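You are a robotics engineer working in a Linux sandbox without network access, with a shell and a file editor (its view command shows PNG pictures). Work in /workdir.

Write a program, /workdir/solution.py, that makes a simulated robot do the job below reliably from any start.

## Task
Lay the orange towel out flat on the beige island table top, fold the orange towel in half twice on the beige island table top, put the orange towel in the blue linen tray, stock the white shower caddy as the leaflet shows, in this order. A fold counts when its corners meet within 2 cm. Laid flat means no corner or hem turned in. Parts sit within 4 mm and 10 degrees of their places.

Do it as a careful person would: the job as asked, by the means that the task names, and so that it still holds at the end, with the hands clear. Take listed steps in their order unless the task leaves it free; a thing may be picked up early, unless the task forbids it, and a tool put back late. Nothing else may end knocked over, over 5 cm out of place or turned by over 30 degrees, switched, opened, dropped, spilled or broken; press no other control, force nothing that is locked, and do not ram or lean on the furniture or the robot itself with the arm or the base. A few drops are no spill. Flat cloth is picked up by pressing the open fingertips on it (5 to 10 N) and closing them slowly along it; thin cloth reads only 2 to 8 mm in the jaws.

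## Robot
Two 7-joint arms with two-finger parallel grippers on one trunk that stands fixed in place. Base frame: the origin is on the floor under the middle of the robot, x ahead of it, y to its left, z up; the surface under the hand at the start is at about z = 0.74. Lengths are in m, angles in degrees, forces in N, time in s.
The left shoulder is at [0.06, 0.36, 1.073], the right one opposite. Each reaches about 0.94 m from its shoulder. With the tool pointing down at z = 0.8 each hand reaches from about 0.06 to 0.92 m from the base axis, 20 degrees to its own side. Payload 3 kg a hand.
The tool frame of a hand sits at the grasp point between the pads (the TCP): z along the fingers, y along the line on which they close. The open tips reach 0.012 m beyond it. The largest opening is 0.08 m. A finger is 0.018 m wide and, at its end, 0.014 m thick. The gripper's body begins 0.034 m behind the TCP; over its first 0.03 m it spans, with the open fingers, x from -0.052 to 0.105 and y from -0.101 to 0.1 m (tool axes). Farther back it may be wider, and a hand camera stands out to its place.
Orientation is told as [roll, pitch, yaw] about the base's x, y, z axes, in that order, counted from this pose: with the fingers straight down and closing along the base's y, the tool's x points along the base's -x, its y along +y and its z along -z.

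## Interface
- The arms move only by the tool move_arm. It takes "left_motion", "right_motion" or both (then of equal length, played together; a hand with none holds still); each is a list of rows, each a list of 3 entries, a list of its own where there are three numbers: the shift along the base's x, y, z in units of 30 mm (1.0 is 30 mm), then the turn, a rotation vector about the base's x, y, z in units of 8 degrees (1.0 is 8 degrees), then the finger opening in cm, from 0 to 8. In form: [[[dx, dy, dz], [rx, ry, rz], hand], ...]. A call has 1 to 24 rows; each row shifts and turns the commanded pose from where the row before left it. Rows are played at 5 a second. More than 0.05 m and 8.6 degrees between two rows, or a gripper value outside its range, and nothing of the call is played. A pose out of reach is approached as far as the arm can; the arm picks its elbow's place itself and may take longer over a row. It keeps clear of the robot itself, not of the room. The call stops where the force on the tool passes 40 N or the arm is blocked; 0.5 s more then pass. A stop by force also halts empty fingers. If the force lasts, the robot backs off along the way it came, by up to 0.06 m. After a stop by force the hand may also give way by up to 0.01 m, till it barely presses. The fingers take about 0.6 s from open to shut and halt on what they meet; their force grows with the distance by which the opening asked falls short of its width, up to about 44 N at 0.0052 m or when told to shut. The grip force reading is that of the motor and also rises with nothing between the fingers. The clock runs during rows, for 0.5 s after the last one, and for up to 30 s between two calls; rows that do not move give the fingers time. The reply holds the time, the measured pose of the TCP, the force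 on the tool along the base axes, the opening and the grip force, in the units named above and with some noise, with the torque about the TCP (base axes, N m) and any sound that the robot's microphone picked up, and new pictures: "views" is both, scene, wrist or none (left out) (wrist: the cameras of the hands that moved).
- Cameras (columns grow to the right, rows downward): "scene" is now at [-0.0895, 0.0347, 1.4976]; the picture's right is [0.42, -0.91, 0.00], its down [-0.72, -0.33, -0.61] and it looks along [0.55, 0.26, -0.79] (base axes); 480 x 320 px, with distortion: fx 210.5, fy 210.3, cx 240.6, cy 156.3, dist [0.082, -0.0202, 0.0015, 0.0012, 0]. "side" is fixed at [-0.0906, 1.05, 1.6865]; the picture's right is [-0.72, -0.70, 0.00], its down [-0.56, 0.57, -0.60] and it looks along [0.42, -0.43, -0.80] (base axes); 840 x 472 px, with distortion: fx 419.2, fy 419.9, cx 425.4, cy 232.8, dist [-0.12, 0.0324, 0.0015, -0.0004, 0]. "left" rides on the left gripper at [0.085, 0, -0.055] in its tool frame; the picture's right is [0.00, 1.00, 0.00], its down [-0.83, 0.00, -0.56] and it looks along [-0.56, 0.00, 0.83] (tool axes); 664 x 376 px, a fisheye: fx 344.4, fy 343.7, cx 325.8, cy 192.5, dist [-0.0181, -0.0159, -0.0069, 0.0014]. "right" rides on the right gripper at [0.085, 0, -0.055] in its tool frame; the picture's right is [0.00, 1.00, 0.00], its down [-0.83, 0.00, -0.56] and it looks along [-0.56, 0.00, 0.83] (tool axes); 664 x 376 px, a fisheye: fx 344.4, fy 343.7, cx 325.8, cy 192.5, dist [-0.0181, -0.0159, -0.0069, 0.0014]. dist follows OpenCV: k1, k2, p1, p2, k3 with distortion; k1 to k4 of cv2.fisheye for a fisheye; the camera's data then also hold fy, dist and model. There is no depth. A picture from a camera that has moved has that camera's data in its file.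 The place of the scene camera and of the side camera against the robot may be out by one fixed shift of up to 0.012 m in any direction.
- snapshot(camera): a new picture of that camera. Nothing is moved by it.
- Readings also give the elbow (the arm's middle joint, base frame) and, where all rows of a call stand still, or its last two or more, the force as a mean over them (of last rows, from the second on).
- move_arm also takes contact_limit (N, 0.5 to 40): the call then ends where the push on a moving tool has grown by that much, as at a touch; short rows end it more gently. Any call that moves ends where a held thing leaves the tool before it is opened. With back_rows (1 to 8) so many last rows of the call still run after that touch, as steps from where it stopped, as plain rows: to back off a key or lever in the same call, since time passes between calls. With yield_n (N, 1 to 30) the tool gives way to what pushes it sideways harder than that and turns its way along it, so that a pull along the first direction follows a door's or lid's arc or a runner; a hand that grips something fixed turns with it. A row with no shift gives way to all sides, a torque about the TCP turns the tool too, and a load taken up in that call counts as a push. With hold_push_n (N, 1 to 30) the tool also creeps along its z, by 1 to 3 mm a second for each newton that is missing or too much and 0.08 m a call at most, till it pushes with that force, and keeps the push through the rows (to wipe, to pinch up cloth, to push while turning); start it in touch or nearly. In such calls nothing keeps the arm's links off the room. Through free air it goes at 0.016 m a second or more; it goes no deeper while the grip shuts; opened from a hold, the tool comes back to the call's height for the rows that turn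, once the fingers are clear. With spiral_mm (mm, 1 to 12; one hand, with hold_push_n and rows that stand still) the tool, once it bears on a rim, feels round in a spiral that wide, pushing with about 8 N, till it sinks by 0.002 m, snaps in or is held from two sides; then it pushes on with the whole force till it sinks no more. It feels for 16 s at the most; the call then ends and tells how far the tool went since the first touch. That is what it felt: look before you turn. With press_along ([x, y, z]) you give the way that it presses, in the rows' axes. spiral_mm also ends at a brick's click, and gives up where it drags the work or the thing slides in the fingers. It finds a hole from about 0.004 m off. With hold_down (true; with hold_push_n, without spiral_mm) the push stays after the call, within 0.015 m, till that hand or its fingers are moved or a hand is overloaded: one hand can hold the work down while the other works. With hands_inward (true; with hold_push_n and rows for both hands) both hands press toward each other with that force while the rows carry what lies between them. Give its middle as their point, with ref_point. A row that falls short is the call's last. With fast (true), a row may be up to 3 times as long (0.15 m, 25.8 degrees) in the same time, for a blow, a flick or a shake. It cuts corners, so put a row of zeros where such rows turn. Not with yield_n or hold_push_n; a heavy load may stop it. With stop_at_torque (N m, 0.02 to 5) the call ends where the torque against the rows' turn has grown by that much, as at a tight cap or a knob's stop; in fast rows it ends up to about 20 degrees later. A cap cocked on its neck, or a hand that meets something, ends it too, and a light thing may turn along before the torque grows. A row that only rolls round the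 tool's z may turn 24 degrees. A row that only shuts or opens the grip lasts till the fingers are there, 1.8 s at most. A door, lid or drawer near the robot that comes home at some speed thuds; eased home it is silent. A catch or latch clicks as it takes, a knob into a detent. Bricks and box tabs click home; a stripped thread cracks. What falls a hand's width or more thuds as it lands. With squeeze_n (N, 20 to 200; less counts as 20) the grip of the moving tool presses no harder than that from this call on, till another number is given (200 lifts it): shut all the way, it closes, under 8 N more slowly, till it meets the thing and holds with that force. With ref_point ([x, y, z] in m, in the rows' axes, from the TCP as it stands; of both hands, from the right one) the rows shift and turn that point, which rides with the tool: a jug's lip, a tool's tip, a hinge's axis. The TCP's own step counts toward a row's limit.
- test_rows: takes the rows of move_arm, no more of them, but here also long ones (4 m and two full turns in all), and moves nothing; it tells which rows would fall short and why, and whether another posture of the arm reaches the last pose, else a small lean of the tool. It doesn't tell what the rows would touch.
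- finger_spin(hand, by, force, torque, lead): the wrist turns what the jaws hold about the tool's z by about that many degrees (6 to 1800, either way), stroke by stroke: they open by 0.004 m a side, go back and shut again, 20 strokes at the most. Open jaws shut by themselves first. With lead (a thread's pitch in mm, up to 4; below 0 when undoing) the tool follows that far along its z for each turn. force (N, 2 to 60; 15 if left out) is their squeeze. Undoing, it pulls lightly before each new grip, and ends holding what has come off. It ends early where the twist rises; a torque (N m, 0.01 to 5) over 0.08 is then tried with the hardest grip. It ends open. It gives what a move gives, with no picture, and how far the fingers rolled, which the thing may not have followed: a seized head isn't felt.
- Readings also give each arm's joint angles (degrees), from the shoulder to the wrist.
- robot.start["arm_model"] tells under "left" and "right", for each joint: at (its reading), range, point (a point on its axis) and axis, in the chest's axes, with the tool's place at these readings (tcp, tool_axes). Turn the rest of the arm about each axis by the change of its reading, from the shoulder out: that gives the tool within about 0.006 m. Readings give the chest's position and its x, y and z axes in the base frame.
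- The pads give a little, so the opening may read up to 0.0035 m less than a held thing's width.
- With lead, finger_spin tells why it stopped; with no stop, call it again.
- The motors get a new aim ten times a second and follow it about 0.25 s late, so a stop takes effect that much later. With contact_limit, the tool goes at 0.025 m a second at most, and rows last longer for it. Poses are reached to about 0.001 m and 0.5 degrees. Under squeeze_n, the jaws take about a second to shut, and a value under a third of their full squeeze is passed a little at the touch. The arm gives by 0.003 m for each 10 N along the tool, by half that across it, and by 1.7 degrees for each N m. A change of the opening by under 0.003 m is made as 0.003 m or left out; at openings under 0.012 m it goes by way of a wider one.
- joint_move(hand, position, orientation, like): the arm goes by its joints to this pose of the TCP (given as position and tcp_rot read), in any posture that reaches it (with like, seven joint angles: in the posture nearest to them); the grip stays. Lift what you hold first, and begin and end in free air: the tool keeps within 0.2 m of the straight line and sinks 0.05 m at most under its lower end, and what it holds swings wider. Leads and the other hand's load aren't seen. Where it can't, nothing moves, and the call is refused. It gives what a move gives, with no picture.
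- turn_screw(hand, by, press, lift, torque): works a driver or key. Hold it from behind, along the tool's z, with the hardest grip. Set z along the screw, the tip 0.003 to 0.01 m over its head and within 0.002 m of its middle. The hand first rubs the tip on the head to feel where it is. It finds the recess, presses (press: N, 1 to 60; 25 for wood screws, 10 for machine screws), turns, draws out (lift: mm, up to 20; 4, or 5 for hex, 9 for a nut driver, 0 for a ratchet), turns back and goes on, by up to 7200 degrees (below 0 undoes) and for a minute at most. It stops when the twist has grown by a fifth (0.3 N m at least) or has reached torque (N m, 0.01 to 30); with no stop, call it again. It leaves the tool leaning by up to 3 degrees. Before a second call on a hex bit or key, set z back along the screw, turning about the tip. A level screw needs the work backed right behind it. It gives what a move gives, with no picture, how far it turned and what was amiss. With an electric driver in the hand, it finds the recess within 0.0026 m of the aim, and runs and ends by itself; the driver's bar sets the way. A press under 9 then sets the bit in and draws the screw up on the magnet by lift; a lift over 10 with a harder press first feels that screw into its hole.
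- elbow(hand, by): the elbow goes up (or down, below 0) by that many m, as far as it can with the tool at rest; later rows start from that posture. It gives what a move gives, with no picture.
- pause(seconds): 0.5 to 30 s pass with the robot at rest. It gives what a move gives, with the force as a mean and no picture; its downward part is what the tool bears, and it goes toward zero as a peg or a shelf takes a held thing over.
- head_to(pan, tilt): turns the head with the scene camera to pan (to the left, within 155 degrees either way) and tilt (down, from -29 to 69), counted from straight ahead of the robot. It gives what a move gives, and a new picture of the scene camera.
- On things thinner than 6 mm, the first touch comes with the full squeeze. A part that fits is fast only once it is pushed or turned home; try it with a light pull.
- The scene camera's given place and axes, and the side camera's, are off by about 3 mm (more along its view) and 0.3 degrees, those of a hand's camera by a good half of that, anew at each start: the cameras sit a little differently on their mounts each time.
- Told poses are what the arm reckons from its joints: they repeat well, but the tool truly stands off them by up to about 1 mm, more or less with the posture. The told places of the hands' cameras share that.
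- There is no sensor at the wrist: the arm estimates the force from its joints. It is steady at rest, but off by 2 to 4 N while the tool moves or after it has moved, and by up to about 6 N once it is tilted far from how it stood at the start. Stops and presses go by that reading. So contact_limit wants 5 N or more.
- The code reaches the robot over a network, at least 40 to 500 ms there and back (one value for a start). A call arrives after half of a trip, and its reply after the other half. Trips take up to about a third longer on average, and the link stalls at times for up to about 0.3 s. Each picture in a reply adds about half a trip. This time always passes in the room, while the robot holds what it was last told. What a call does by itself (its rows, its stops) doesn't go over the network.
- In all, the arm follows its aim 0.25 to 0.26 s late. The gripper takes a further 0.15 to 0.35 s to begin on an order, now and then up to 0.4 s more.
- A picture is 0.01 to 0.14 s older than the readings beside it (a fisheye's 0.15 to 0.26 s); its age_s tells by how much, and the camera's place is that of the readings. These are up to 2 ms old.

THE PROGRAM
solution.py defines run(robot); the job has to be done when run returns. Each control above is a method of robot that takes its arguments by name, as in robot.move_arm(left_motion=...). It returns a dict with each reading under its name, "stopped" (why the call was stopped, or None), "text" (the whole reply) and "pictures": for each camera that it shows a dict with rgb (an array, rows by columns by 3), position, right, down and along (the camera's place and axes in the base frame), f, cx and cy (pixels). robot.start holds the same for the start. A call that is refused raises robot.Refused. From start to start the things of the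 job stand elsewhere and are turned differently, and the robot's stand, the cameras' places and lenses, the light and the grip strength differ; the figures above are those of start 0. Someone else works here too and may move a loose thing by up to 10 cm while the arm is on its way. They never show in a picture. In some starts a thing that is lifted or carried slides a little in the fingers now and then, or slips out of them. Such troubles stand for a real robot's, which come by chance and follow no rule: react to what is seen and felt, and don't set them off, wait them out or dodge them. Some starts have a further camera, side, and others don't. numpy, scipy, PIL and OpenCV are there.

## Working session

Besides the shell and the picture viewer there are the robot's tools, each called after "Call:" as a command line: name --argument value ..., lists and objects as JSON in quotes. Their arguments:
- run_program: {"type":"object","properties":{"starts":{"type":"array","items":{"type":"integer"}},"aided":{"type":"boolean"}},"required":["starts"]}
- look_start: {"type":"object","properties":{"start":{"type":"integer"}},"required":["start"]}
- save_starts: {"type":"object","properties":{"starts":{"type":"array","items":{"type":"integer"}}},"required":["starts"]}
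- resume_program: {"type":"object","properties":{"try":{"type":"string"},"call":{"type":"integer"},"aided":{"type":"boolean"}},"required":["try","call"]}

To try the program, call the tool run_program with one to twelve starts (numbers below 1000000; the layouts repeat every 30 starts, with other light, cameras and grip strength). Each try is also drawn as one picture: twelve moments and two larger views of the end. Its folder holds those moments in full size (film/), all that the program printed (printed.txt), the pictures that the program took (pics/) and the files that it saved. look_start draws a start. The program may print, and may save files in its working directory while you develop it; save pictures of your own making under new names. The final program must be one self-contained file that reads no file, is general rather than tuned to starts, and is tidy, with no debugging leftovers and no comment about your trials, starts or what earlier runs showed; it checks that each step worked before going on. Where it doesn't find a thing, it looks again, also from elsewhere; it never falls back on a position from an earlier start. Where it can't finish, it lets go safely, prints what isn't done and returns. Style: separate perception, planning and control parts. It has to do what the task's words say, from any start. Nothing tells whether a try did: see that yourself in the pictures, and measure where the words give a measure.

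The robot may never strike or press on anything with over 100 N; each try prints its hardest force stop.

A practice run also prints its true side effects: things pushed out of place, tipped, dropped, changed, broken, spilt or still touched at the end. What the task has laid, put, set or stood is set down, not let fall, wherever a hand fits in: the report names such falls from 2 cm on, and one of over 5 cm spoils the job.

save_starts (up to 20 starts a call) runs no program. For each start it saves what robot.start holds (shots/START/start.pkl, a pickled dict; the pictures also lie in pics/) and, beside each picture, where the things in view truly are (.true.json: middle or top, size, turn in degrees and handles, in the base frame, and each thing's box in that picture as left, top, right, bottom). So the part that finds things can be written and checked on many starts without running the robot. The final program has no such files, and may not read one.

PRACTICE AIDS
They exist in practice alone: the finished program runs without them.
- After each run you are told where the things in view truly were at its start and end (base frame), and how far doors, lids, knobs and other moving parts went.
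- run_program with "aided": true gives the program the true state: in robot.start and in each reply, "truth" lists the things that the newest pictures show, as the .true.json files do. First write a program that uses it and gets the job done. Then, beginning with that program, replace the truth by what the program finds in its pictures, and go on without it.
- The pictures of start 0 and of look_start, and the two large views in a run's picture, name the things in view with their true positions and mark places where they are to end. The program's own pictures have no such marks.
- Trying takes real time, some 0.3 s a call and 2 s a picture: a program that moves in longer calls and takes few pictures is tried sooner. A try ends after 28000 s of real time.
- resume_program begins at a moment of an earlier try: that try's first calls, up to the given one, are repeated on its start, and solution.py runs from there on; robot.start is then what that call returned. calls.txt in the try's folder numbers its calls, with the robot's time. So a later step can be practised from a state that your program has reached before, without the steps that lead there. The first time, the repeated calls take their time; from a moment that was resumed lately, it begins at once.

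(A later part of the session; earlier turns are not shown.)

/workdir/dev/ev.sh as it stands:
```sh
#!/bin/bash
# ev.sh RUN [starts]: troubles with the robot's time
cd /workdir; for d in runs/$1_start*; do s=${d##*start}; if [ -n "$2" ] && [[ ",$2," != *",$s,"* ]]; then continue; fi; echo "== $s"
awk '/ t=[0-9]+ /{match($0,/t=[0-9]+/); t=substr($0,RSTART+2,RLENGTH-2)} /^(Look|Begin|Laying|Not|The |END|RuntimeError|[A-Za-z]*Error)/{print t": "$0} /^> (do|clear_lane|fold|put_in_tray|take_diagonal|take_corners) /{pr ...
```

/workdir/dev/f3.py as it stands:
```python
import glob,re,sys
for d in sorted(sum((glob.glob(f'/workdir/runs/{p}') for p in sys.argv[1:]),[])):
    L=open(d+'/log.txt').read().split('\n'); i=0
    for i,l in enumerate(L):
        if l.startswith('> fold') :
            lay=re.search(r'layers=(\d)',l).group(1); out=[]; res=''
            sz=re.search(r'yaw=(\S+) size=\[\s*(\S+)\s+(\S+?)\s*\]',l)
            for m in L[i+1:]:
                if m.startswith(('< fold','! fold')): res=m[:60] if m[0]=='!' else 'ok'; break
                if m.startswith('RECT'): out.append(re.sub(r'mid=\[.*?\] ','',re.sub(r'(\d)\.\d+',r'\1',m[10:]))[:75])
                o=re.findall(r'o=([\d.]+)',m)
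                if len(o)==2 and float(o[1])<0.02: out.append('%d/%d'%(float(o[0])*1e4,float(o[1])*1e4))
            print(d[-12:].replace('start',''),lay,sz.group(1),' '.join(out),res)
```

Call:
run_program --starts '[1020,1021,1022,1023,1024,1025,1026,1027,1028,1029,1030,1031]'

```text
start 1020: the program ran to its end; ended at 1100 s after 562 calls; force stops 0; side effects: none; picture: runs/078_start1020/film.png
truly, at the start (base frame, m): orange towel middle [0.525, 0.354, 0.763], its own corners [[0.516, 0.32, 0.742], [0.643, 0.255, 0.752], [0.636, 0.3, 0.773], [0.398, 0.368, 0.743]], 24% lying open; beige island table top top [0.674, 0.485, 0.74], turned -90.0 degrees; blue linen tray top [0.49, 0.015, 0.744], turned -90.0 degrees; green shampoo bottle middle [0.498, 0.566, 0.797], turned -45.0 degrees; blue shower gel bottle middle [0.416, 0.884, 0.757], turned -179.0 degrees; orange lotion bottle middle [0.384, 0.648, 0.797], turned -7.0 degrees; purple deodorant bottle middle [0.331, 0.735, 0.787], turned 111.0 degrees; pink soap bar middle [0.354, 0.837, 0.769], turned -70.0 degrees; yellow nail brush middle [0.326, 0.61, 0.773], turned -104.0 degrees; blue linen tray middle [0.49, 0.015, 0.757], turned -90.0 degrees; shower stock board middle [0.475, 0.685, 0.745], turned -90.0 degrees; white shower caddy middle [0.561, 0.7, 0.767], turned -90.0 degrees
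truly, at the end (base frame, m): orange towel middle [0.49, 0.008, 0.757], its own corners [[0.596, -0.054, 0.747], [0.607, -0.049, 0.762], [0.601, -0.065, 0.758], [0.603, -0.062, 0.753]], 26% lying open; beige island table top top [0.674, 0.485, 0.74], turned -90.0 degrees; blue linen tray top [0.49, 0.015, 0.744], turned -90.0 degrees; green shampoo bottle middle [0.584, 0.762, 0.803], turned -40.0 degrees; blue shower gel bottle middle [0.585, 0.7, 0.803], turned -21.0 degrees; orange lotion bottle middle [0.583, 0.638, 0.803], turned -8.0 degrees; purple deodorant bottle middle [0.533, 0.7, 0.793], turned 108.0 degrees; pink soap bar middle [0.533, 0.759, 0.779], turned 90.0 degrees; yellow nail brush middle [0.533, 0.643, 0.779], turned 90.0 degrees; shower stock board middle [0.475, 0.685, 0.745], turned -90.0 degrees; blue linen tray middle [0.49, 0.015, 0.757], turned -90.0 degrees; white shower caddy middle [0.561, 0.7, 0.767], turned -90.0 degrees

start 1021: the program ran to its end; ended at 2600 s after 1364 calls; force stops 0; side effects: none; picture: runs/078_start1021/film.png
truly, at the start (base frame, m): orange towel middle [0.525, 0.354, 0.763], its own corners [[0.516, 0.32, 0.742], [0.643, 0.255, 0.752], [0.636, 0.3, 0.773], [0.398, 0.368, 0.743]], 24% lying open; beige island table top top [0.674, 0.485, 0.74], turned -90.0 degrees; blue linen tray top [0.49, 0.015, 0.744], turned -90.0 degrees; green shampoo bottle middle [0.423, 0.556, 0.797], turned -176.0 degrees; blue shower gel bottle middle [0.476, 0.881, 0.758], turned -2.0 degrees; orange lotion bottle middle [0.394, 0.755, 0.797], turned 113.0 degrees; purple deodorant bottle middle [0.337, 0.517, 0.755], turned 0.0 degrees; pink soap bar middle [0.42, 0.616, 0.773], turned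 -14.0 degrees; yellow nail brush middle [0.327, 0.707, 0.773], turned -178.0 degrees; shower stock board middle [0.475, 0.685, 0.745], turned -90.0 degrees; white shower caddy middle [0.561, 0.7, 0.767], turned -90.0 degrees; blue linen tray middle [0.49, 0.015, 0.757], turned -90.0 degrees
truly, at the end (base frame, m): orange towel middle [0.504, 0.331, 0.758], its own corners [[0.426, 0.289, 0.743], [0.384, 0.27, 0.753], [0.629, 0.302, 0.743], [0.611, 0.342, 0.743]], 27% lying open; beige island table top top [0.674, 0.485, 0.74], turned -90.0 degrees; blue linen tray top [0.49, 0.015, 0.744], turned -90.0 degrees; green shampoo bottle middle [0.583, 0.763, 0.803], turned -179.0 degrees; blue shower gel bottle middle [0.583, 0.701, 0.803], turned 6.0 degrees; orange lotion bottle middle [0.582, 0.639, 0.803], turned 109.0 degrees; purple deodorant bottle middle [0.534, 0.7, 0.793], turned 46.0 degrees; pink soap bar middle [0.533, 0.758, 0.779], turned -90.0 degrees; yellow nail brush middle [0.533, 0.643, 0.779], turned 90.0 degrees; shower stock board middle [0.475, 0.685, 0.745], turned -90.0 degrees; blue linen tray middle [0.49, 0.015, 0.757], turned -90.0 degrees; white shower caddy middle [0.561, 0.7, 0.767], turned -90.0 degrees

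start 1022: the program ran to its end; ended at 2603 s after 1295 calls; force stops 0; side effects: sc deodorant is still touched; picture: runs/078_start1022/film.png
truly, at the start (base frame, m): orange towel middle [0.575, 0.355, 0.763], its own corners [[0.566, 0.32, 0.742], [0.693, 0.256, 0.752], [0.685, 0.3, 0.773], [0.448, 0.368, 0.743]], 24% lying open; beige island table top top [0.724, 0.485, 0.74], turned -90.0 degrees; blue linen tray top [0.54, 0.015, 0.744], turned -90.0 degrees; green shampoo bottle middle [0.527, 0.485, 0.757], turned -3.0 degrees; blue shower gel bottle middle [0.456, 0.769, 0.797], turned 116.0 degrees; orange lotion bottle middle [0.52, 0.767, 0.797], turned -173.0 degrees; purple deodorant bottle middle [0.399, 0.695, 0.787], turned -162.0 degrees; pink soap bar middle [0.362, 0.787, 0.77], turned -149.0 degrees; yellow nail brush middle [0.452, 0.641, 0.773], turned -172.0 degrees; blue linen tray middle [0.54, 0.015, 0.757], turned -90.0 degrees; shower stock board middle [0.525, 0.685, 0.745], turned -90.0 degrees; white shower caddy middle [0.611, 0.7, 0.767], turned -90.0 degrees
truly, at the end (base frame, m): orange towel middle [0.501, 0.289, 0.752], its own corners [[0.421, 0.182, 0.747], [0.418, 0.186, 0.751], [0.436, 0.176, 0.763], [0.436, 0.177, 0.744]], 27% lying open; beige island table top top [0.724, 0.485, 0.74], turned -90.0 degrees; blue linen tray top [0.54, 0.015, 0.744], turned -90.0 degrees; green shampoo bottle middle [0.633, 0.764, 0.803], turned 67.0 degrees; blue shower gel bottle middle [0.633, 0.701, 0.803], turned 118.0 degrees; orange lotion bottle middle [0.633, 0.639, 0.803], turned -180.0 degrees; purple deodorant bottle middle [0.583, 0.7, 0.841], turned -166.0 degrees; pink soap bar middle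 [0.362, 0.787, 0.77], turned -149.0 degrees; yellow nail brush middle [0.452, 0.641, 0.773], turned -172.0 degrees; white shower caddy middle [0.611, 0.7, 0.767], turned -90.0 degrees; shower stock board middle [0.525, 0.685, 0.745], turned -90.0 degrees; blue linen tray middle [0.54, 0.015, 0.757], turned -90.0 degrees; teal work t-shirt middle [0.761, 0.944, 0.786], its own corners (two of the hem, then the upper outer ends) [[0.804, 1.043, 0.742], [0.785, 1.01, 0.741], [0.721, 1.041, 0.77], [0.735, 1.04, 0.744]], the middle of its top edge [0.739, 0.885, 0.819], 12% lying open; caddy leaflet middle [0.934, 0.592, 0.873], turned -96.0 degrees

start 1023: the program ran to its end; ended at 784 s after 424 calls; force stops 0; side effects: none; picture: runs/078_start1023/film.png
truly, at the start (base frame, m): orange towel middle [0.525, 0.355, 0.763], its own corners [[0.516, 0.32, 0.742], [0.643, 0.256, 0.752], [0.635, 0.3, 0.773], [0.398, 0.368, 0.743]], 24% lying open; beige island table top top [0.674, 0.485, 0.74], turned -90.0 degrees; blue linen tray top [0.49, 0.015, 0.744], turned -90.0 degrees; green shampoo bottle middle [0.351, 0.721, 0.797], turned -75.0 degrees; blue shower gel bottle middle [0.431, 0.747, 0.797], turned -24.0 degrees; orange lotion bottle middle [0.503, 0.479, 0.758], turned -178.0 degrees; purple deodorant bottle middle [0.376, 0.573, 0.787], turned -136.0 degrees; pink soap bar middle [0.332, 0.651, 0.773], turned -56.0 degrees; yellow nail brush middle [0.402, 0.656, 0.773], turned -95.0 degrees; blue linen tray middle [0.49, 0.015, 0.757], turned -90.0 degrees; shower stock board middle [0.475, 0.685, 0.745], turned -90.0 degrees; white shower caddy middle [0.561, 0.7, 0.767], turned -90.0 degrees
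truly, at the end (base frame, m): orange towel middle [0.49, 0.004, 0.757], its own corners [[0.598, -0.056, 0.747], [0.608, -0.053, 0.761], [0.6, -0.067, 0.759], [0.601, -0.064, 0.753]], 26% lying open; beige island table top top [0.674, 0.485, 0.74], turned -90.0 degrees; blue linen tray top [0.49, 0.015, 0.744], turned -90.0 degrees; green shampoo bottle middle [0.583, 0.762, 0.803], turned -81.0 degrees; blue shower gel bottle middle [0.584, 0.701, 0.803], turned -24.0 degrees; orange lotion bottle middle [0.584, 0.638, 0.803], turned 147.0 degrees; purple deodorant bottle middle [0.533, 0.7, 0.793], turned -129.0 degrees; pink soap bar middle [0.532, 0.757, 0.779], turned -89.0 degrees; yellow nail brush middle [0.533, 0.643, 0.779], turned 91.0 degrees; blue linen tray middle [0.49, 0.015, 0.757], turned -90.0 degrees; shower stock board middle [0.475, 0.685, 0.745], turned -90.0 degrees; white shower caddy middle [0.56, 0.7, 0.767], turned -90.0 degrees
truly, parts that move: bathroom cleaner trigger turns from 0 (shut) to 20 (open) degrees: -0 at the start, -0 to -0 on the way, -0 at the end

start 1024: the program ran to its end; ended at 2125 s after 1087 calls; force stops 0; side effects: none; picture: runs/078_start1024/film.png
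truly, at the start (base frame, m): orange towel middle [0.525, 0.404, 0.763], its own corners [[0.516, 0.37, 0.742], [0.643, 0.305, 0.752], [0.636, 0.35, 0.773], [0.398, 0.418, 0.743]], 24% lying open; beige island table top top [0.674, 0.535, 0.74], turned -90.0 degrees; blue linen tray top [0.49, 0.065, 0.744], turned -90.0 degrees; green shampoo bottle middle [0.462, 0.766, 0.797], turned 119.0 degrees; blue shower gel bottle middle [0.435, 0.852, 0.797], turned -100.0 degrees; orange lotion bottle middle [0.336, 0.657, 0.797], turned -77.0 degrees; purple deodorant bottle middle [0.5, 0.616, 0.787], turned 29.0 degrees; pink soap bar middle [0.44, 0.675, 0.773], turned -173.0 degrees; yellow nail brush middle [0.35, 0.744, 0.773], turned -84.0 degrees; blue linen tray middle [0.49, 0.065, 0.757], turned -90.0 degrees
truly, at the end (base frame, m): orange towel middle [0.494, 0.053, 0.757], its own corners [[0.595, -0.014, 0.747], [0.61, -0.005, 0.761], [0.602, -0.022, 0.758], [0.603, -0.018, 0.752]], 27% lying open; beige island table top top [0.674, 0.535, 0.74], turned -90.0 degrees; blue linen tray top [0.49, 0.065, 0.744], turned -90.0 degrees; green shampoo bottle middle [0.584, 0.813, 0.803], turned 119.0 degrees; blue shower gel bottle middle [0.583, 0.751, 0.803], turned -98.0 degrees; orange lotion bottle middle [0.584, 0.689, 0.803], turned -75.0 degrees; purple deodorant bottle middle [0.533, 0.751, 0.793], turned 30.0 degrees; pink soap bar middle [0.533, 0.807, 0.779], turned -90.0 degrees; yellow nail brush middle [0.533, 0.692, 0.779], turned 90.0 degrees; blue linen tray middle [0.49, 0.065, 0.757], turned -90.0 degrees; shower stock board middle [0.475, 0.735, 0.745], turned -90.0 degrees; white shower caddy middle [0.561, 0.75, 0.767], turned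 -90.0 degrees

start 1025: the program ran to its end; ended at 732 s after 411 calls; force stops 0; side effects: none; picture: runs/078_start1025/film.png
truly, at the start (base frame, m): orange towel middle [0.575, 0.354, 0.763], its own corners [[0.566, 0.32, 0.742], [0.693, 0.255, 0.752], [0.686, 0.3, 0.773], [0.448, 0.368, 0.743]], 24% lying open; beige island table top top [0.724, 0.485, 0.74], turned -90.0 degrees; blue linen tray top [0.54, 0.015, 0.744], turned -90.0 degrees; green shampoo bottle middle [0.489, 0.88, 0.758], turned 2.0 degrees; blue shower gel bottle middle [0.496, 0.739, 0.797], turned 13.0 degrees; orange lotion bottle middle [0.417, 0.559, 0.797], turned -155.0 degrees; purple deodorant bottle middle [0.531, 0.516, 0.755], turned 169.0 degrees; pink soap bar middle [0.359, 0.707, 0.77], turned -170.0 degrees; yellow nail brush middle [0.526, 0.667, 0.773], turned 112.0 degrees; blue linen tray middle [0.54, 0.015, 0.757], turned -90.0 degrees; shower stock board middle [0.525, 0.685, 0.745], turned -90.0 degrees; white shower caddy middle [0.611, 0.7, 0.767], turned -90.0 degrees
truly, at the end (base frame, m): orange towel middle [0.539, 0.007, 0.757], its own corners [[0.647, -0.057, 0.747], [0.657, -0.051, 0.761], [0.648, -0.069, 0.758], [0.65, -0.065, 0.753]], 26% lying open; beige island table top top [0.724, 0.485, 0.74], turned -90.0 degrees; blue linen tray top [0.54, 0.015, 0.744], turned -90.0 degrees; green shampoo bottle middle [0.633, 0.762, 0.803], turned -25.0 degrees; blue shower gel bottle middle [0.634, 0.701, 0.803], turned 14.0 degrees; orange lotion bottle middle [0.635, 0.637, 0.803], turned -152.0 degrees; purple deodorant bottle middle [0.584, 0.699, 0.793], turned -66.0 degrees; pink soap bar middle [0.583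, 0.758, 0.779], turned -90.0 degrees; yellow nail brush middle [0.583, 0.642, 0.779], turned -90.0 degrees; blue linen tray middle [0.54, 0.015, 0.757], turned -90.0 degrees; shower stock board middle [0.525, 0.685, 0.745], turned -90.0 degrees; white shower caddy middle [0.611, 0.7, 0.767], turned -90.0 degrees

start 1026: the program ran to its end; ended at 915 s after 523 calls; force stops 0; side effects: none; picture: runs/078_start1026/film.png
truly, at the start (base frame, m): orange towel middle [0.525, 0.355, 0.763], its own corners [[0.516, 0.32, 0.742], [0.643, 0.256, 0.752], [0.635, 0.3, 0.773], [0.398, 0.368, 0.743]], 24% lying open; beige island table top top [0.674, 0.485, 0.74], turned -90.0 degrees; blue linen tray top [0.49, 0.015, 0.744], turned -90.0 degrees; green shampoo bottle middle [0.443, 0.562, 0.797], turned -111.0 degrees; blue shower gel bottle middle [0.462, 0.744, 0.797], turned 25.0 degrees; orange lotion bottle middle [0.477, 0.682, 0.797], turned -159.0 degrees; purple deodorant bottle middle [0.385, 0.606, 0.787], turned 9.0 degrees; pink soap bar middle [0.336, 0.734, 0.773], turned 150.0 degrees; yellow nail brush middle [0.449, 0.622, 0.773], turned 12.0 degrees; blue linen tray middle [0.49, 0.015, 0.757], turned -90.0 degrees; shower stock board middle [0.475, 0.685, 0.745], turned -90.0 degrees; white shower caddy middle [0.561, 0.7, 0.767], turned -90.0 degrees
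truly, at the end (base frame, m): orange towel middle [0.489, 0.003, 0.757], its own corners [[0.601, -0.071, 0.756], [0.602, -0.068, 0.747], [0.601, -0.053, 0.747], [0.602, -0.055, 0.775]], 27% lying open; beige island table top top [0.674, 0.485, 0.74], turned -90.0 degrees; blue linen tray top [0.49, 0.013, 0.744], turned -89.0 degrees; green shampoo bottle middle [0.582, 0.762, 0.803], turned -115.0 degrees; blue shower gel bottle middle [0.584, 0.7, 0.803], turned 24.0 degrees; orange lotion bottle middle [0.584, 0.638, 0.803], turned -161.0 degrees; purple deodorant bottle middle [0.533, 0.7, 0.793], turned 10.0 degrees; pink soap bar middle [0.533, 0.757, 0.779], turned 90.0 degrees; yellow nail brush middle [0.532, 0.643, 0.779], turned -90.0 degrees; blue linen tray middle [0.49, 0.013, 0.757], turned -89.0 degrees; shower stock board middle [0.475, 0.685, 0.745], turned -90.0 degrees; white shower caddy middle [0.561, 0.7, 0.767], turned -90.0 degrees

start 1027: the program ran to its end; ended at 817 s after 470 calls; force stops 0; side effects: none; picture: runs/078_start1027/film.png
truly, at the start (base frame, m): orange towel middle [0.675, 0.004, 0.763], its own corners [[0.666, -0.03, 0.742], [0.793, -0.095, 0.752], [0.786, -0.05, 0.773], [0.548, 0.018, 0.743]], 24% lying open; beige island table top top [0.824, 0.135, 0.74], turned -90.0 degrees; blue linen tray top [0.64, -0.335, 0.744], turned -90.0 degrees; green shampoo bottle middle [0.561, 0.387, 0.797], turned 29.0 degrees; blue shower gel bottle middle [0.603, 0.458, 0.797], turned -134.0 degrees; orange lotion bottle middle [0.617, 0.356, 0.797], turned -178.0 degrees; purple deodorant bottle middle [0.496, 0.163, 0.755], turned 0.0 degrees; pink soap bar middle [0.494, 0.438, 0.773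], turned 30.0 degrees; yellow nail brush middle [0.496, 0.312, 0.773], turned 126.0 degrees; shower stock board middle [0.625, 0.335, 0.745], turned -90.0 degrees; white shower caddy middle [0.711, 0.35, 0.767], turned -90.0 degrees
truly, at the end (base frame, m): orange towel middle [0.638, -0.349, 0.757], its own corners [[0.741, -0.415, 0.747], [0.756, -0.408, 0.76], [0.748, -0.42, 0.758], [0.746, -0.421, 0.753]], 26% lying open; beige island table top top [0.824, 0.135, 0.74], turned -90.0 degrees; blue linen tray top [0.64, -0.335, 0.744], turned -90.0 degrees; green shampoo bottle middle [0.734, 0.413, 0.803], turned 29.0 degrees; blue shower gel bottle middle [0.733, 0.349, 0.803], turned -126.0 degrees; orange lotion bottle middle [0.734, 0.288, 0.803], turned -177.0 degrees; purple deodorant bottle middle [0.684, 0.351, 0.793], turned -40.0 degrees; pink soap bar middle [0.684, 0.407, 0.779], turned 91.0 degrees; yellow nail brush middle [0.683, 0.293, 0.779], turned 90.0 degrees; shower stock board middle [0.625, 0.335, 0.745], turned -90.0 degrees; blue linen tray middle [0.64, -0.335, 0.757], turned -90.0 degrees; white shower caddy middle [0.711, 0.35, 0.767], turned -90.0 degrees
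truly, parts that move: bathroom cleaner trigger turns from 0 (shut) to 20 (open) degrees: -0 at the start, -0 to -0 on the way, -0 at the end

start 1028: the program ran to its end; ended at 962 s after 522 calls; force stops 0; side effects: none; picture: runs/078_start1028/film.png
truly, at the start (base frame, m): orange towel middle [0.575, 0.304, 0.763], its own corners [[0.566, 0.27, 0.742], [0.693, 0.205, 0.752], [0.686, 0.25, 0.773], [0.448, 0.318, 0.743]], 24% lying open; beige island table top top [0.724, 0.435, 0.74], turned -90.0 degrees; blue linen tray top [0.54, -0.035, 0.744], turned -90.0 degrees; green shampoo bottle middle [0.47, 0.517, 0.797], turned 19.0 degrees; blue shower gel bottle middle [0.456, 0.828, 0.757], turned 180.0 degrees; orange lotion bottle middle [0.502, 0.681, 0.797], turned 180.0 degrees; purple deodorant bottle middle [0.383, 0.558, 0.787], turned -50.0 degrees; pink soap bar middle [0.337, 0.742, 0.751], turned -108.0 degrees; yellow nail brush middle [0.427, 0.649, 0.773], turned -3.0 degrees; shower stock board middle [0.525, 0.635, 0.745], turned -90.0 degrees; white shower caddy middle [0.611, 0.65, 0.767], turned -90.0 degrees; blue linen tray middle [0.54, -0.035, 0.757], turned -90.0 degrees
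truly, at the end (base frame, m): orange towel middle [0.533, -0.049, 0.756], its own corners [[0.648, -0.109, 0.75], [0.65, -0.113, 0.755], [0.643, -0.102, 0.772], [0.648, -0.098, 0.747]], 26% lying open; beige island table top top [0.724, 0.435, 0.74], turned -90.0 degrees; blue linen tray top [0.54, -0.035, 0.744], turned -90.0 degrees; green shampoo bottle middle [0.635, 0.712, 0.803], turned 17.0 degrees; blue shower gel bottle middle [0.633, 0.651, 0.803], turned 52.0 degrees; orange lotion bottle middle [0.634, 0.588, 0.803], turned 180.0 degrees; purple deodorant bottle middle [0.584, 0.649, 0.793], turned -44.0 degrees; pink soap bar middle [0.583, 0.707, 0.779], turned -90.0 degrees; yellow nail brush middle [0.583, 0.592, 0.779], turned -90.0 degrees; blue linen tray middle [0.54, -0.035, 0.757], turned -90.0 degrees; shower stock board middle [0.525, 0.635, 0.745], turned -90.0 degrees; white shower caddy middle [0.611, 0.65, 0.767], turned -90.0 degrees

start 1029: the program ran to its end; ended at 501 s after 331 calls; force stops 0; side effects: none; picture: runs/078_start1029/film.png
truly, at the start (base frame, m): orange towel middle [0.525, 0.355, 0.763], its own corners [[0.516, 0.32, 0.742], [0.643, 0.256, 0.752], [0.635, 0.3, 0.773], [0.398, 0.368, 0.743]], 24% lying open; beige island table top top [0.674, 0.485, 0.74], turned -90.0 degrees; blue linen tray top [0.49, 0.015, 0.744], turned -90.0 degrees; green shampoo bottle middle [0.402, 0.56, 0.797], turned -126.0 degrees; blue shower gel bottle middle [0.458, 0.748, 0.797], turned -146.0 degrees; orange lotion bottle middle [0.524, 0.557, 0.797], turned 98.0 degrees; purple deodorant bottle middle [0.43, 0.685, 0.787], turned 18.0 degrees; pink soap bar middle [0.367, 0.8, 0.773],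 turned -93.0 degrees; yellow nail brush middle [0.379, 0.633, 0.773], turned -162.0 degrees; shower stock board middle [0.475, 0.685, 0.745], turned -90.0 degrees; white shower caddy middle [0.561, 0.7, 0.767], turned -90.0 degrees; blue linen tray middle [0.49, 0.015, 0.757], turned -90.0 degrees
truly, at the end (base frame, m): orange towel middle [0.486, 0.004, 0.757], its own corners [[0.595, -0.056, 0.747], [0.604, -0.052, 0.761], [0.596, -0.07, 0.758], [0.598, -0.065, 0.752]], 27% lying open; beige island table top top [0.674, 0.485, 0.74], turned -90.0 degrees; blue linen tray top [0.49, 0.015, 0.744], turned -90.0 degrees; green shampoo bottle middle [0.583, 0.762, 0.803], turned -125.0 degrees; blue shower gel bottle middle [0.583, 0.701, 0.803], turned -145.0 degrees; orange lotion bottle middle [0.585, 0.637, 0.803], turned 97.0 degrees; purple deodorant bottle middle [0.534, 0.701, 0.793], turned 13.0 degrees; pink soap bar middle [0.532, 0.757, 0.779], turned -90.0 degrees; yellow nail brush middle [0.533, 0.642, 0.779], turned 90.0 degrees; shower stock board middle [0.475, 0.685, 0.745], turned -90.0 degrees; blue linen tray middle [0.49, 0.015, 0.757], turned -90.0 degrees; white shower caddy middle [0.56, 0.7, 0.767], turned -90.0 degrees

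start 1030: the program ran to its end; ended at 529 s after 339 calls; force stops 0; side effects: none; picture: runs/078_start1030/film.png
truly, at the start (base frame, m): orange towel middle [0.625, 0.305, 0.763], its own corners [[0.616, 0.27, 0.742], [0.743, 0.206, 0.752], [0.735, 0.25, 0.773], [0.498, 0.318, 0.743]], 24% lying open; beige island table top top [0.774, 0.435, 0.74], turned -90.0 degrees; blue linen tray top [0.59, -0.035, 0.744], turned -90.0 degrees; green shampoo bottle middle [0.628, 0.509, 0.797], turned 13.0 degrees; blue shower gel bottle middle [0.527, 0.764, 0.797], turned 76.0 degrees; orange lotion bottle middle [0.475, 0.615, 0.797], turned 151.0 degrees; purple deodorant bottle middle [0.535, 0.553, 0.787], turned 34.0 degrees; pink soap bar middle [0.451, 0.717, 0.773], turned -15.0 degrees; yellow nail brush middle [0.427, 0.548, 0.773], turned -139.0 degrees; shower stock board middle [0.575, 0.635, 0.745], turned -90.0 degrees; blue linen tray middle [0.59, -0.035, 0.757], turned -90.0 degrees; white shower caddy middle [0.661, 0.65, 0.767], turned -90.0 degrees
truly, at the end (base frame, m): orange towel middle [0.586, -0.046, 0.757], its own corners [[0.689, -0.112, 0.747], [0.705, -0.104, 0.76], [0.696, -0.122, 0.758], [0.696, -0.119, 0.752]], 27% lying open; beige island table top top [0.774, 0.435, 0.74], turned -90.0 degrees; blue linen tray top [0.59, -0.035, 0.744], turned -90.0 degrees; green shampoo bottle middle [0.684, 0.711, 0.803], turned 12.0 degrees; blue shower gel bottle middle [0.683, 0.652, 0.803], turned 72.0 degrees; orange lotion bottle middle [0.685, 0.588, 0.803], turned 151.0 degrees; purple deodorant bottle middle [0.633, 0.65, 0.793], turned 38.0 degrees; pink soap bar middle [0.633, 0.707, 0.779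], turned -90.0 degrees; yellow nail brush middle [0.634, 0.592, 0.779], turned 90.0 degrees; blue linen tray middle [0.59, -0.035, 0.757], turned -90.0 degrees; shower stock board middle [0.575, 0.635, 0.745], turned -90.0 degrees; white shower caddy middle [0.661, 0.65, 0.767], turned -90.0 degrees

start 1031: the program ran to its end; ended at 2599 s after 1370 calls; force stops 1, the hardest at 40 N; side effects: none; picture: runs/078_start1031/film.png
truly, at the start (base frame, m): orange towel middle [0.525, 0.354, 0.763], its own corners [[0.516, 0.32, 0.742], [0.643, 0.255, 0.752], [0.636, 0.3, 0.773], [0.398, 0.368, 0.743]], 24% lying open; beige island table top top [0.674, 0.485, 0.74], turned -90.0 degrees; blue linen tray top [0.49, 0.015, 0.744], turned -90.0 degrees; green shampoo bottle middle [0.539, 0.497, 0.758], turned 2.0 degrees; blue shower gel bottle middle [0.45, 0.634, 0.797], turned -125.0 degrees; orange lotion bottle middle [0.336, 0.642, 0.797], turned 137.0 degrees; purple deodorant bottle middle [0.421, 0.721, 0.787], turned 135.0 degrees; pink soap bar middle [0.33, 0.567, 0.773], turned 155.0 degrees; yellow nail brush middle [0.488, 0.79, 0.773], turned -92.0 degrees; blue linen tray middle [0.49, 0.015, 0.757], turned -90.0 degrees; shower stock board middle [0.475, 0.685, 0.745], turned -90.0 degrees; white shower caddy middle [0.561, 0.7, 0.767], turned -90.0 degrees
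truly, at the end (base frame, m): orange towel middle [0.541, 0.298, 0.747], its own corners [[0.368, 0.386, 0.75], [0.281, 0.373, 0.743], [0.751, 0.436, 0.745], [0.748, 0.172, 0.743]], 63% lying open; beige island table top top [0.674, 0.485, 0.74], turned -90.0 degrees; blue linen tray top [0.49, 0.015, 0.744], turned -90.0 degrees; green shampoo bottle middle [0.583, 0.761, 0.803], turned -8.0 degrees; blue shower gel bottle middle [0.584, 0.7, 0.803], turned -125.0 degrees; orange lotion bottle middle [0.584, 0.637, 0.803], turned 135.0 degrees; purple deodorant bottle middle [0.533, 0.7, 0.793], turned 141.0 degrees; pink soap bar middle [0.535, 0.757, 0.779], turned -91.0 degrees; yellow nail brush middle [0.534, 0.642, 0.779], turned 90.0 degrees; shower stock board middle [0.475, 0.685, 0.745], turned -90.0 degrees; blue linen tray middle [0.49, 0.015, 0.757], turned -90.0 degrees; white shower caddy middle [0.561, 0.7, 0.767], turned -90.0 degrees
```

```bash
cd /workdir; dev/ev.sh 078 "" 170
```

```text
== 1020
7:clear_lane 46:do 83:take_diagonal 114: Laying the towel flat, once more: the right hand lost what it held
141:take_diagonal 262:take_diagonal 384:take_diagonal 517:take_diagonal 646:fold 703:fold 736:put_in_tray 793:do 1100: END 1100.0 real=2535
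== 1021
6:clear_lane 142:do 176:take_diagonal 286:fold 331:fold 368: Beginning again with the towel: the four corners lie too far apart
393:take_diagonal 493:fold 547:fold 582: Beginning again with the towel: the four corners lie too far apart
616:take_diagonal 731:fold 779: Beginning again with the towel: the layers do not meet: the towel measures [0.294 0.239] m
804:take_diagonal 805: Laying the towel flat, once more: the right hand lost what it held
830:take_diagonal 1006:take_diagonal 1124:fold 1170: Beginning again with the towel: the layers do not meet at a corner
1194:take_diagonal 1242: Laying the towel flat, once more: the corner next to the held one does not show
1276:take_diagonal 1424:take_diagonal 1535:fold 1578:fold 1606: Beginning again with the towel: the four corners lie too far apart
1630:take_diagonal 1736:fold 1784:fold 1816: Beginning again with the towel: the four corners lie too far apart
1840:take_diagonal 1937:take_corners 1992: Laying the towel flat, once more: the far hem does not lie straight
2018:take_diagonal 2119:take_diagonal 2163: Laying the towel flat, once more: the corner next to the held one does not show
2194:take_diagonal 2271: Laying the towel flat, once more: the corner next to the held one does not show
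2300: Not done: the towel could not be laid flat
2300:do 2600: END 2600.2 real=7150
== 1022
7:clear_lane 114:do 146:take_diagonal 177: Laying the towel flat, once more: the hands do not hold the two ends of a diagonal
201:take_diagonal 269: Laying the towel flat, once more: the right hand lost what it held
294:take_diagonal 410:fold 457:fold 482: Beginning again with the towel: the fingers did not get hold of the cloth
512:take_diagonal 623:fold 672:fold 697: Beginning again with the towel: the fingers did not get hold of the cloth
726:take_diagonal 833:take_corners 876:take_corners 944:fold 996:fold 1029: Beginning again with the towel: the four corners lie too far apart
1052:take_diagonal 1172:fold 1222:fold 1246: Beginning again with the towel: the fingers did not get hold of the cloth
1272:take_diagonal 1372:fold 1422:fold 1447: Beginning again with the towel: the fingers did not get hold of the cloth
1477:take_diagonal 1596:fold 1647:fold 1678: Beginning again with the towel: the fingers did not get hold of the cloth
1707:take_diagonal 1822:fold 1871:fold 1906:put_in_tray 1939: Beginning again with the towel: the fingers did not get hold of all the layers
1970:take_diagonal 2080:fold 2131:fold 2175: Beginning again with the towel: the four corners lie too far apart
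2201:take_diagonal 2320:fold 2370:fold 2403: Beginning again with the towel: the four corners lie too far apart
2423: Not done: the towel could not be laid flat
2423:do 2602: END 2602.5 real=7263
== 1023
7:clear_lane 82: Looking at the items anew: the left hand lost what it held
113:do 147:take_diagonal 258:fold 309:fold 342:put_in_tray 400:do 454: Looking at the items anew: the left hand lost what it held
784: END 783.5 real=1720
== 1024
7:clear_lane 41:do 74:take_diagonal 132: Laying the towel flat, once more: the corner next to the held one does not show
165:take_diagonal 340:take_diagonal 460:take_diagonal 576:take_corners 618:take_corners 693:fold 741:fold 783: Beginning again with the towel: the layers do not meet: the
808:take_diagonal 919:fold 967:fold 990: Beginning again with the towel: the fingers did not get hold of the cloth
1017:take_diagonal 1133:fold 1177:fold 1202: Beginning again with the towel: the fingers did not get hold of the cloth
1230:take_diagonal 1329:fold 1376:fold 1404: Beginning again with the towel: the fingers did not get hold of the cloth
1432:take_diagonal 1539:take_corners 1584:take_corners 1600: Laying the towel flat, once more: the left hand lost what it held
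1635:take_diagonal 1754:fold 1800:fold 1830:put_in_tray 1883:do 2124: END 2124.4 real=6382
== 1025
7:clear_lane 119:do 155:take_diagonal 259:fold 308:fold 337:put_in_tray 392:do 731: END 731.4 real=1647
== 1026
6:clear_lane 38:do 70:take_diagonal 171:fold 215:fold 245:put_in_tray 277: Beginning again with the towel: the fingers did not get hold of all the layers
326:take_diagonal 427:take_corners 468:take_corners 533:fold 584:fold 614:put_in_tray 663:do 915: END 915.1 real=2337
== 1027
10:clear_lane 104:do 137:take_diagonal 278:take_diagonal 393:fold 442:fold 470:put_in_tray 522:do 817: END 816.9 real=1848
== 1028
6:clear_lane 44:do 81:take_diagonal 111: Laying the towel flat, once more: the right hand lost what it held
141:take_diagonal 259:take_diagonal 372:take_corners 417:take_corners 485:fold 536:fold 568:put_in_tray 627:do 962: END 961.5 real=2222
== 1029
6:clear_lane 38:do 69:take_diagonal 160:fold 201:fold 229:put_in_tray 278:do 501: END 501.2 real=1219
== 1030
6:clear_lane 38:do 66:take_diagonal 178:fold 224:fold 251:put_in_tray 302:do 529: END 528.6 real=1247
== 1031
6:clear_lane 102:do 136:take_diagonal 181: Laying the towel flat, once more: the corner next to the held one does not show
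215:take_diagonal 216: Laying the towel flat, once more: the left hand lost what it held
265: Laying the towel flat, once more: the fingers did not get hold of the cloth
287:take_diagonal 434:take_corners 475:take_corners 545:fold 597:fold 622: Beginning again with the towel: the fingers did not get hold of the cloth
664:take_diagonal 806:take_diagonal 924:fold 971:fold 999: Beginning again with the towel: the four corners lie too far apart
1022:take_diagonal 1118:take_corners 1164:take_corners 1224:fold 1269: Beginning again with the towel: the layers do not meet: the towel measures [0.428 0.243] m
1293:take_diagonal 1367: Laying the towel flat, once more: the corner next to the held one does not show
1401:take_diagonal 1474: Laying the towel flat, once more: the corner next to the held one does not show
1510:take_diagonal 1656:take_diagonal 1801:take_diagonal 1902:take_corners 1950:take_corners 2027:fold 2063: Beginning again with the towel: the layers do not meet: the t
2090:take_diagonal 2133: Laying the towel flat, once more: the corner next to the held one does not show
2167:take_diagonal 2300: Not done: the towel could not be laid flat
2300:do 2599: END 2598.7 real=7588
```

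```bash
cd /workdir; cat tmp/pall.txt | awk '/^[0-9]/{printf "\n%s:", $0; next} /STUCK|NO PARK/{printf " | %s", $0; next} {printf " | %s %s", $1,$2}' | cut -c1-200
```

```text
 | [59, 59,
0: | blu c11.1 | pin c12.1
1: | pur c27.2 | blu c1.7 | blu c6.8 | pur c10.1
2: | gre c7.4 | pin c10.4
3: | ora c8.8
4:
5: | pur c12.8 | gre c10.3 | pur c10.0 | pin c10.7 | yel c20.3
6: | yel c1.8
7: | pur c8.6
8: | blu c8.3 | pin c8.8
9:
10:
11: | gre c6.7 | yel c1.2
12: | pin c11.6
13: | pur c9.5
14: | ora c8.2
15:
16:
17: | pur c10.5 | blu c8.7 | blu c6.8
18: | yel c5.4 | yel c14.1
19: | pur c5.3 | blu c10.5 | pur c12.8 | yel c14.1
20:
21: | yel c15.0
22: | pin c11.8
23: | gre c6.7 | pin c11.0
24: | blu c6.7
25: | yel c6.1 | yel c35.1 | yel c1.6
26: | yel c8.6 | yel c13.0
27: | pin c11.7 | yel c7.1 | yel c16.7
28: | pur c6.7 | pur c6.1 | pur c11.7 | yel c14.1
29: | yel c5.9 | yel c13.2
```

```bash
cd /workdir; python dev/f3.py '078*' | cut -c1-190; grep -H "= overhang" runs/078*/log.txt | sed 's/runs.078_start//; s/.log.txt:= overhang//; s/cpu.*//' | tr '\n' ';'
```

```text
78_1020 1 -3.8 82/79 41/38 41/38 40/38 40/38 yaw=-0 size=[233 290] ext=[244 300] gaps=[4 1 7 3] bulge=10 whole=False) ok
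78_1020 2 -1.1 78/115 68/88 62/85 62/85 54/82 yaw=-0 size=[154 241 ] ext=[162  245] gaps=[ 8  2 15   3] bulge=11 whole=Tr ok
78_1021 1 -0.2 42/39 39/39 39/39 39/39 39/39 yaw=1 size=[236 290] ext=[242 297] gaps=[4 1 0 2] bulge=6 whole=False) ok
78_1021 2 -1.6 95/91 86/83 83/81 83/81 78/75 yaw=0 size=[160 242] ext=[163 246] gaps=[ 8  4 10  5] bulge=7 whole=True) ! fold: the four corners lie too far apart
78_1021 1 1.5 65/60 39/55 39/55 39/55 39/36 yaw=0 size=[235 286] ext=[244 295] gaps=[2 0 6 3] bulge=9 whole=False) ok
78_1021 2 -1.8 73/91 65/81 62/78 62/78 57/73 yaw=1 size=[155 239] ext=[162 244] gaps=[ 9  2 17  8 ] bulge=12 whole=True) ! fold: the four corners lie too far apart
78_1021 1 0.9 70/39 39/36 39/39 39/39 39/36 yaw=-1 size=[236 285] ext=[240 298] gaps=[3 3 5 5 ] bulge=11 whole=False) ok
78_1021 1 -3.2 78/62 39/39 39/39 39/39 39/39 yaw=2 size=[239 296] ext=[255  307] gaps=[8 2 0   7] bulge=13 whole=False) ok
78_1021 1 -1.3 42/36 39/36 39/36 39/36 39/36 yaw=-0 size=[234 288 ] ext=[243 300] gaps=[4 2 5 3] bulge=10 whole=False) ok
78_1021 2 -1.9 88/109 81/86 81/83 81/83 75/78 yaw=0 size=[161 241] ext=[163 246] gaps=[ 8  6 14  5] bulge=10 whole=True) ! fold: the four corners lie too far apart
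78_1021 1 0.1 70/39 39/39 39/39 39/39 36/39 yaw=-0 size=[234  285] ext=[243.    296] gaps=[1 1 2 2] bulge=9 whole=False ok
78_1021 2 -2.1 65/91 57/83 52/81 52/81 47/75 yaw=-0 size=[154  239] ext=[163 245] gaps=[ 8  1 13  9] bulge=9 whole=True) ! fold: the four corners lie too far apart
78_1022 1 -1.1 76/69 41/41 41/41 41/39 41/39 yaw=1 size=[235 288] ext=[245 296] gaps=[3 0 2  6] bulge=8 whole=False) ok
78_1022 2 -2.4 85/71 76/73 ! fold: the fingers did not get hold of the cloth
78_1022 1 2.8 69/71 41/41 41/41 41/41 41/41 yaw=0 size=[234  288] ext=[246 295] gaps=[3 1 5 4] bulge=10 whole=False) ok
78_1022 2 -2.6 78/70 91/59 ! fold: the fingers did not get hold of the cloth
78_1022 1 0.0 69/69 41/41 41/41 41/41 41/39 yaw=0 size=[234 284] ext=[245 296 ] gaps=[2  0 7 6] bulge=11 whole=False) ok
78_1022 2 -2.5 76/83 66/71 62/70 62/69 57/66 yaw=-4 size=[158 241] ext=[169 245] gaps=[ 9   4 11  9] bulge=9 whole=True) ! fold: the four corners lie too far apart
78_1022 1 2.7 77/77 41/41 41/41 41/41 41/41 yaw=0 size=[237 285] ext=[246 295 ] gaps=[2 4 4 5] bulge=7 whole=False) ok
78_1022 2 -2.9 81/56 76/62 ! fold: the fingers did not get hold of the cloth
78_1022 1 0.8 71/49 41/47 41/47 41/46 41/47 yaw=0 size=[236 290] ext=[246 299 ] gaps=[2 1 3 5] bulge=8 whole=False) ok
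78_1022 2 -3.1 78/71 77/69 ! fold: the fingers did not get hold of the cloth
78_1022 1 3.7 74/77 41/41 41/41 39/39 39/39 yaw=0 size=[234 285 ] ext=[247 295] gaps=[2 2 5 5] bulge=10 whole=False) ok
78_1022 2 -2.6 78/71 70/62 ! fold: the fingers did not get hold of the cloth
78_1022 1 3.5 42/69 41/39 41/41 41/39 41/39 yaw=0 size=[234 282] ext=[246 290] gaps=[4 2 4 5] bulge=10 whole=False) ok
78_1022 2 -3.6 80/104 70/83 69/80 69/80 67/76 yaw=0 size=[157 243] ext=[162 248] gaps=[12  2 14  8  ] bulge=9 whole=True) ok
78_1022 1 4.3 64/42 41/41 41/41 41/39 41/39 yaw=1 size=[234 286 ] ext=[245 296] gaps=[3 3 3 5] bulge=9 whole=False) ok
78_1022 2 -1.7 80/76 71/81 62/70 52/69 50/69 49/64 yaw=-2 size=[148 236] ext=[157 240] gaps=[ 5  4 12  6] bulge=8 whole=True) ! fold: the four corners lie too far apart
78_1022 1 -0.2 70/63 41/56 41/56 41/55 41/55 yaw=0 size=[236 286] ext=[244 299] gaps=[2  0 5 5] bulge=9 whole=False) ok
78_1022 2 -4.0 71/83 64/71 62/69 62/69 53/63 yaw=-3 size=[159 242] ext=[168 246] gaps=[11  6 13 11] bulge=10 whole=True) ! fold: the four corners lie too far apart
78_1023 1 -0.2 67/68 40/40 40/40 40/40 38/40 yaw=0 size=[235 291] ext=[243 300] gaps=[5 3 5 2] bulge=6 whole=False) ok
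78_1023 2 -2.1 74/94 61/85 54/83 54/83 50/77 yaw=3 size=[155 243 ] ext=[161 246] gaps=[10  3 19   3] bulge=14 whole=True ok
78_1024 1 -0.3 63/67 41/37 41/37 41/37 37/37 yaw=0 size=[233 289] ext=[244 297] gaps=[2 0 2 2] bulge=8 whole=False) ok
78_1024 2 -2.7 74/70 67/81 52/70 47/67 47/67 44/67 yaw=-1 size=[157 244 ] ext=[161 247] gaps=[11  5 11  5] bulge=10 whole=True ! fold: the layers do not meet: the towel measures [0.161 0.
78_1024 1 0.2 41/63 41/41 37/41 41/37 37/37 yaw=0 size=[234 287] ext=[248 295] gaps=[2 2 5 5] bulge=11 whole=False) ok
78_1024 2 -2.3 78/44 63/56 ! fold: the fingers did not get hold of the cloth
78_1024 1 1.6 41/41 41/41 41/37 41/37 41/37 yaw=1 size=[233 288] ext=[246 296] gaps=[2 0 4  3] bulge=10 whole=False) ok
78_1024 2 -2.0 70/70 67/47 ! fold: the fingers did not get hold of the cloth
78_1024 1 1.8 41/78 41/41 37/41 41/41 37/37 yaw=0 size=[233 288] ext=[247 294 ] gaps=[2 0 3 5] bulge=12 whole=False) ok
78_1024 2 -2.6 78/63 74/44 ! fold: the fingers did not get hold of the cloth
78_1024 1 2.1 67/41 41/41 41/41 37/41 37/37 yaw=1 size=[235 290] ext=[243 298] gaps=[4  1 5 3] bulge=7 whole=False) ok
78_1024 2 -2.0 85/100 78/89 74/89 74/89 70/81 yaw=-1 size=[159 244] ext=[160 247] gaps=[ 9    6 14  5] bulge=9 whole=True ok
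78_1025 1 -0.6 73/63 39/37 37/37 37/37 37/37 yaw=0 size=[235 291] ext=[244 299] gaps=[2 2 6 3 ] bulge=9 whole=False) ok
78_1025 2 -2.3 75/95 66/84 57/81 57/79 51/76 yaw=0 size=[155 243] ext=[161 248] gaps=[11  3 12  5] bulge=8 whole=True) ok
78_1026 1 1.7 65/57 39/52 39/52 39/52 39/52 yaw=-0 size=[235 287] ext=[244 298] gaps=[4 8 7 1] bulge=10 whole=False) ok
78_1026 2 -2.4 70/91 62/78 55/78 55/78 47/73 yaw=0 size=[154 240] ext=[157 248] gaps=[ 7   0 20 12] bulge=14 whole=True) ok
78_1026 1 1.5 70/60 39/39 39/39 36/39 36/36 yaw=0 size=[236 287] ext=[245 298 ] gaps=[1 1 7 3] bulge=11 whole=False) ok
78_1026 2 -1.7 81/104 73/83 70/83 70/83 68/78 yaw=-1 size=[157 240] ext=[161 244] gaps=[ 6  0 15   5 ] bulge=10 whole=Tru ok
78_1027 1 1.7 62/70 36/38 38/38 38/38 38/36 yaw=1 size=[236 279] ext=[243 288] gaps=[4 2 4 3] bulge=7 whole=False) ok
78_1027 2 -3.9 95/89 84/79 82/77 82/77 77/72 yaw=0 size=[157 244] ext=[160 247] gaps=[9 7 9  3] bulge=7 whole=True) ok
78_1028 1 -1.2 47/70 45/40 43/40 43/40 43/40 yaw=0 size=[234 290] ext=[244 297] gaps=[4 1 2 8] bulge=8 whole=False) ok
78_1028 2 -1.0 70/100 63/92 60/90 60/90 50/83 yaw=-2 size=[154 240] ext=[161 244 ] gaps=[ 8  2 22  9] bulge=16 whole=True ok
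78_1029 1 0.3 49/47 41/40 40/40 40/40 40/40 yaw=0 size=[235 288] ext=[246 298] gaps=[3  2 6 3] bulge=9 whole=False) ok
78_1029 2 -1.6 70/97 57/89 55/86 55/86 50/80 yaw=-0 size=[157 242] ext=[163 248] gaps=[11  3 11  6] bulge=8 whole=True) ok
78_1030 1 0.0 51/79 46/44 46/42 44/42 44/42 yaw=0 size=[235 287] ext=[244  296] gaps=[4 1 6  2] bulge=9 whole=False) ok
78_1030 2 -3.4 90/108 77/95 75/90 73/90 66/86 yaw=-0 size=[158 244] ext=[160 248] gaps=[10  7 15   3] bulge=11 whole=True ok
78_1031 1 -1.1 39/63 39/39 39/39 39/39 36/39 yaw=-0 size=[234 291] ext=[242 301] gaps=[2 0 4  3] bulge=7 whole=False) ok
78_1031 2 -2.3 84/75 90/69 ! fold: the fingers did not get hold of the cloth
78_1031 1 -2.3 75/42 39/36 39/36 39/36 39/39 yaw=0 size=[235 295] ext=[246 300 ] gaps=[4 4   1 3] bulge=8 whole=False) ok
78_1031 2 -0.6 95/108 84/87 84/84 84/84 78/81 yaw=0 size=[160 239] ext=[162 245] gaps=[ 7  4 10  5] bulge=7 whole=True) ! fold: the four corners lie too far apart
78_1031 1 -3.3 69/66 39/39 39/39 39/39 39/39 yaw=44 size=[262 168] ext=[428 243] gaps=[13 32.    16  1] bulge=91 whole=F ! fold: the layers do not meet: the towel measures [0.428 0.
78_1031 1 -2.0 54/78 54/39 54/39 54/39 54/36 yaw=-0 size=[244 289] ext=[253 298 ] gaps=[11  1  4 12] bulge=11 whole=Fals ! fold: the layers do not meet: the towel measures [0.253 0.
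1020 13.0 ;1021 15.0 ;1021 16.0 ;1021 17.5 ;1021 16.0 ;1022 17.0 ;1022 12.0 ;1022 4.0 ;1022 17.0 ;1023 11.0 ;1024 12.5 ;1025 14.0 ;1026 11.5 ;1026 14.0 ;1027 11.0 ;1028 11.0 ;1029 12.5 ;1030 12.0 ;1031 19.0 ;
```

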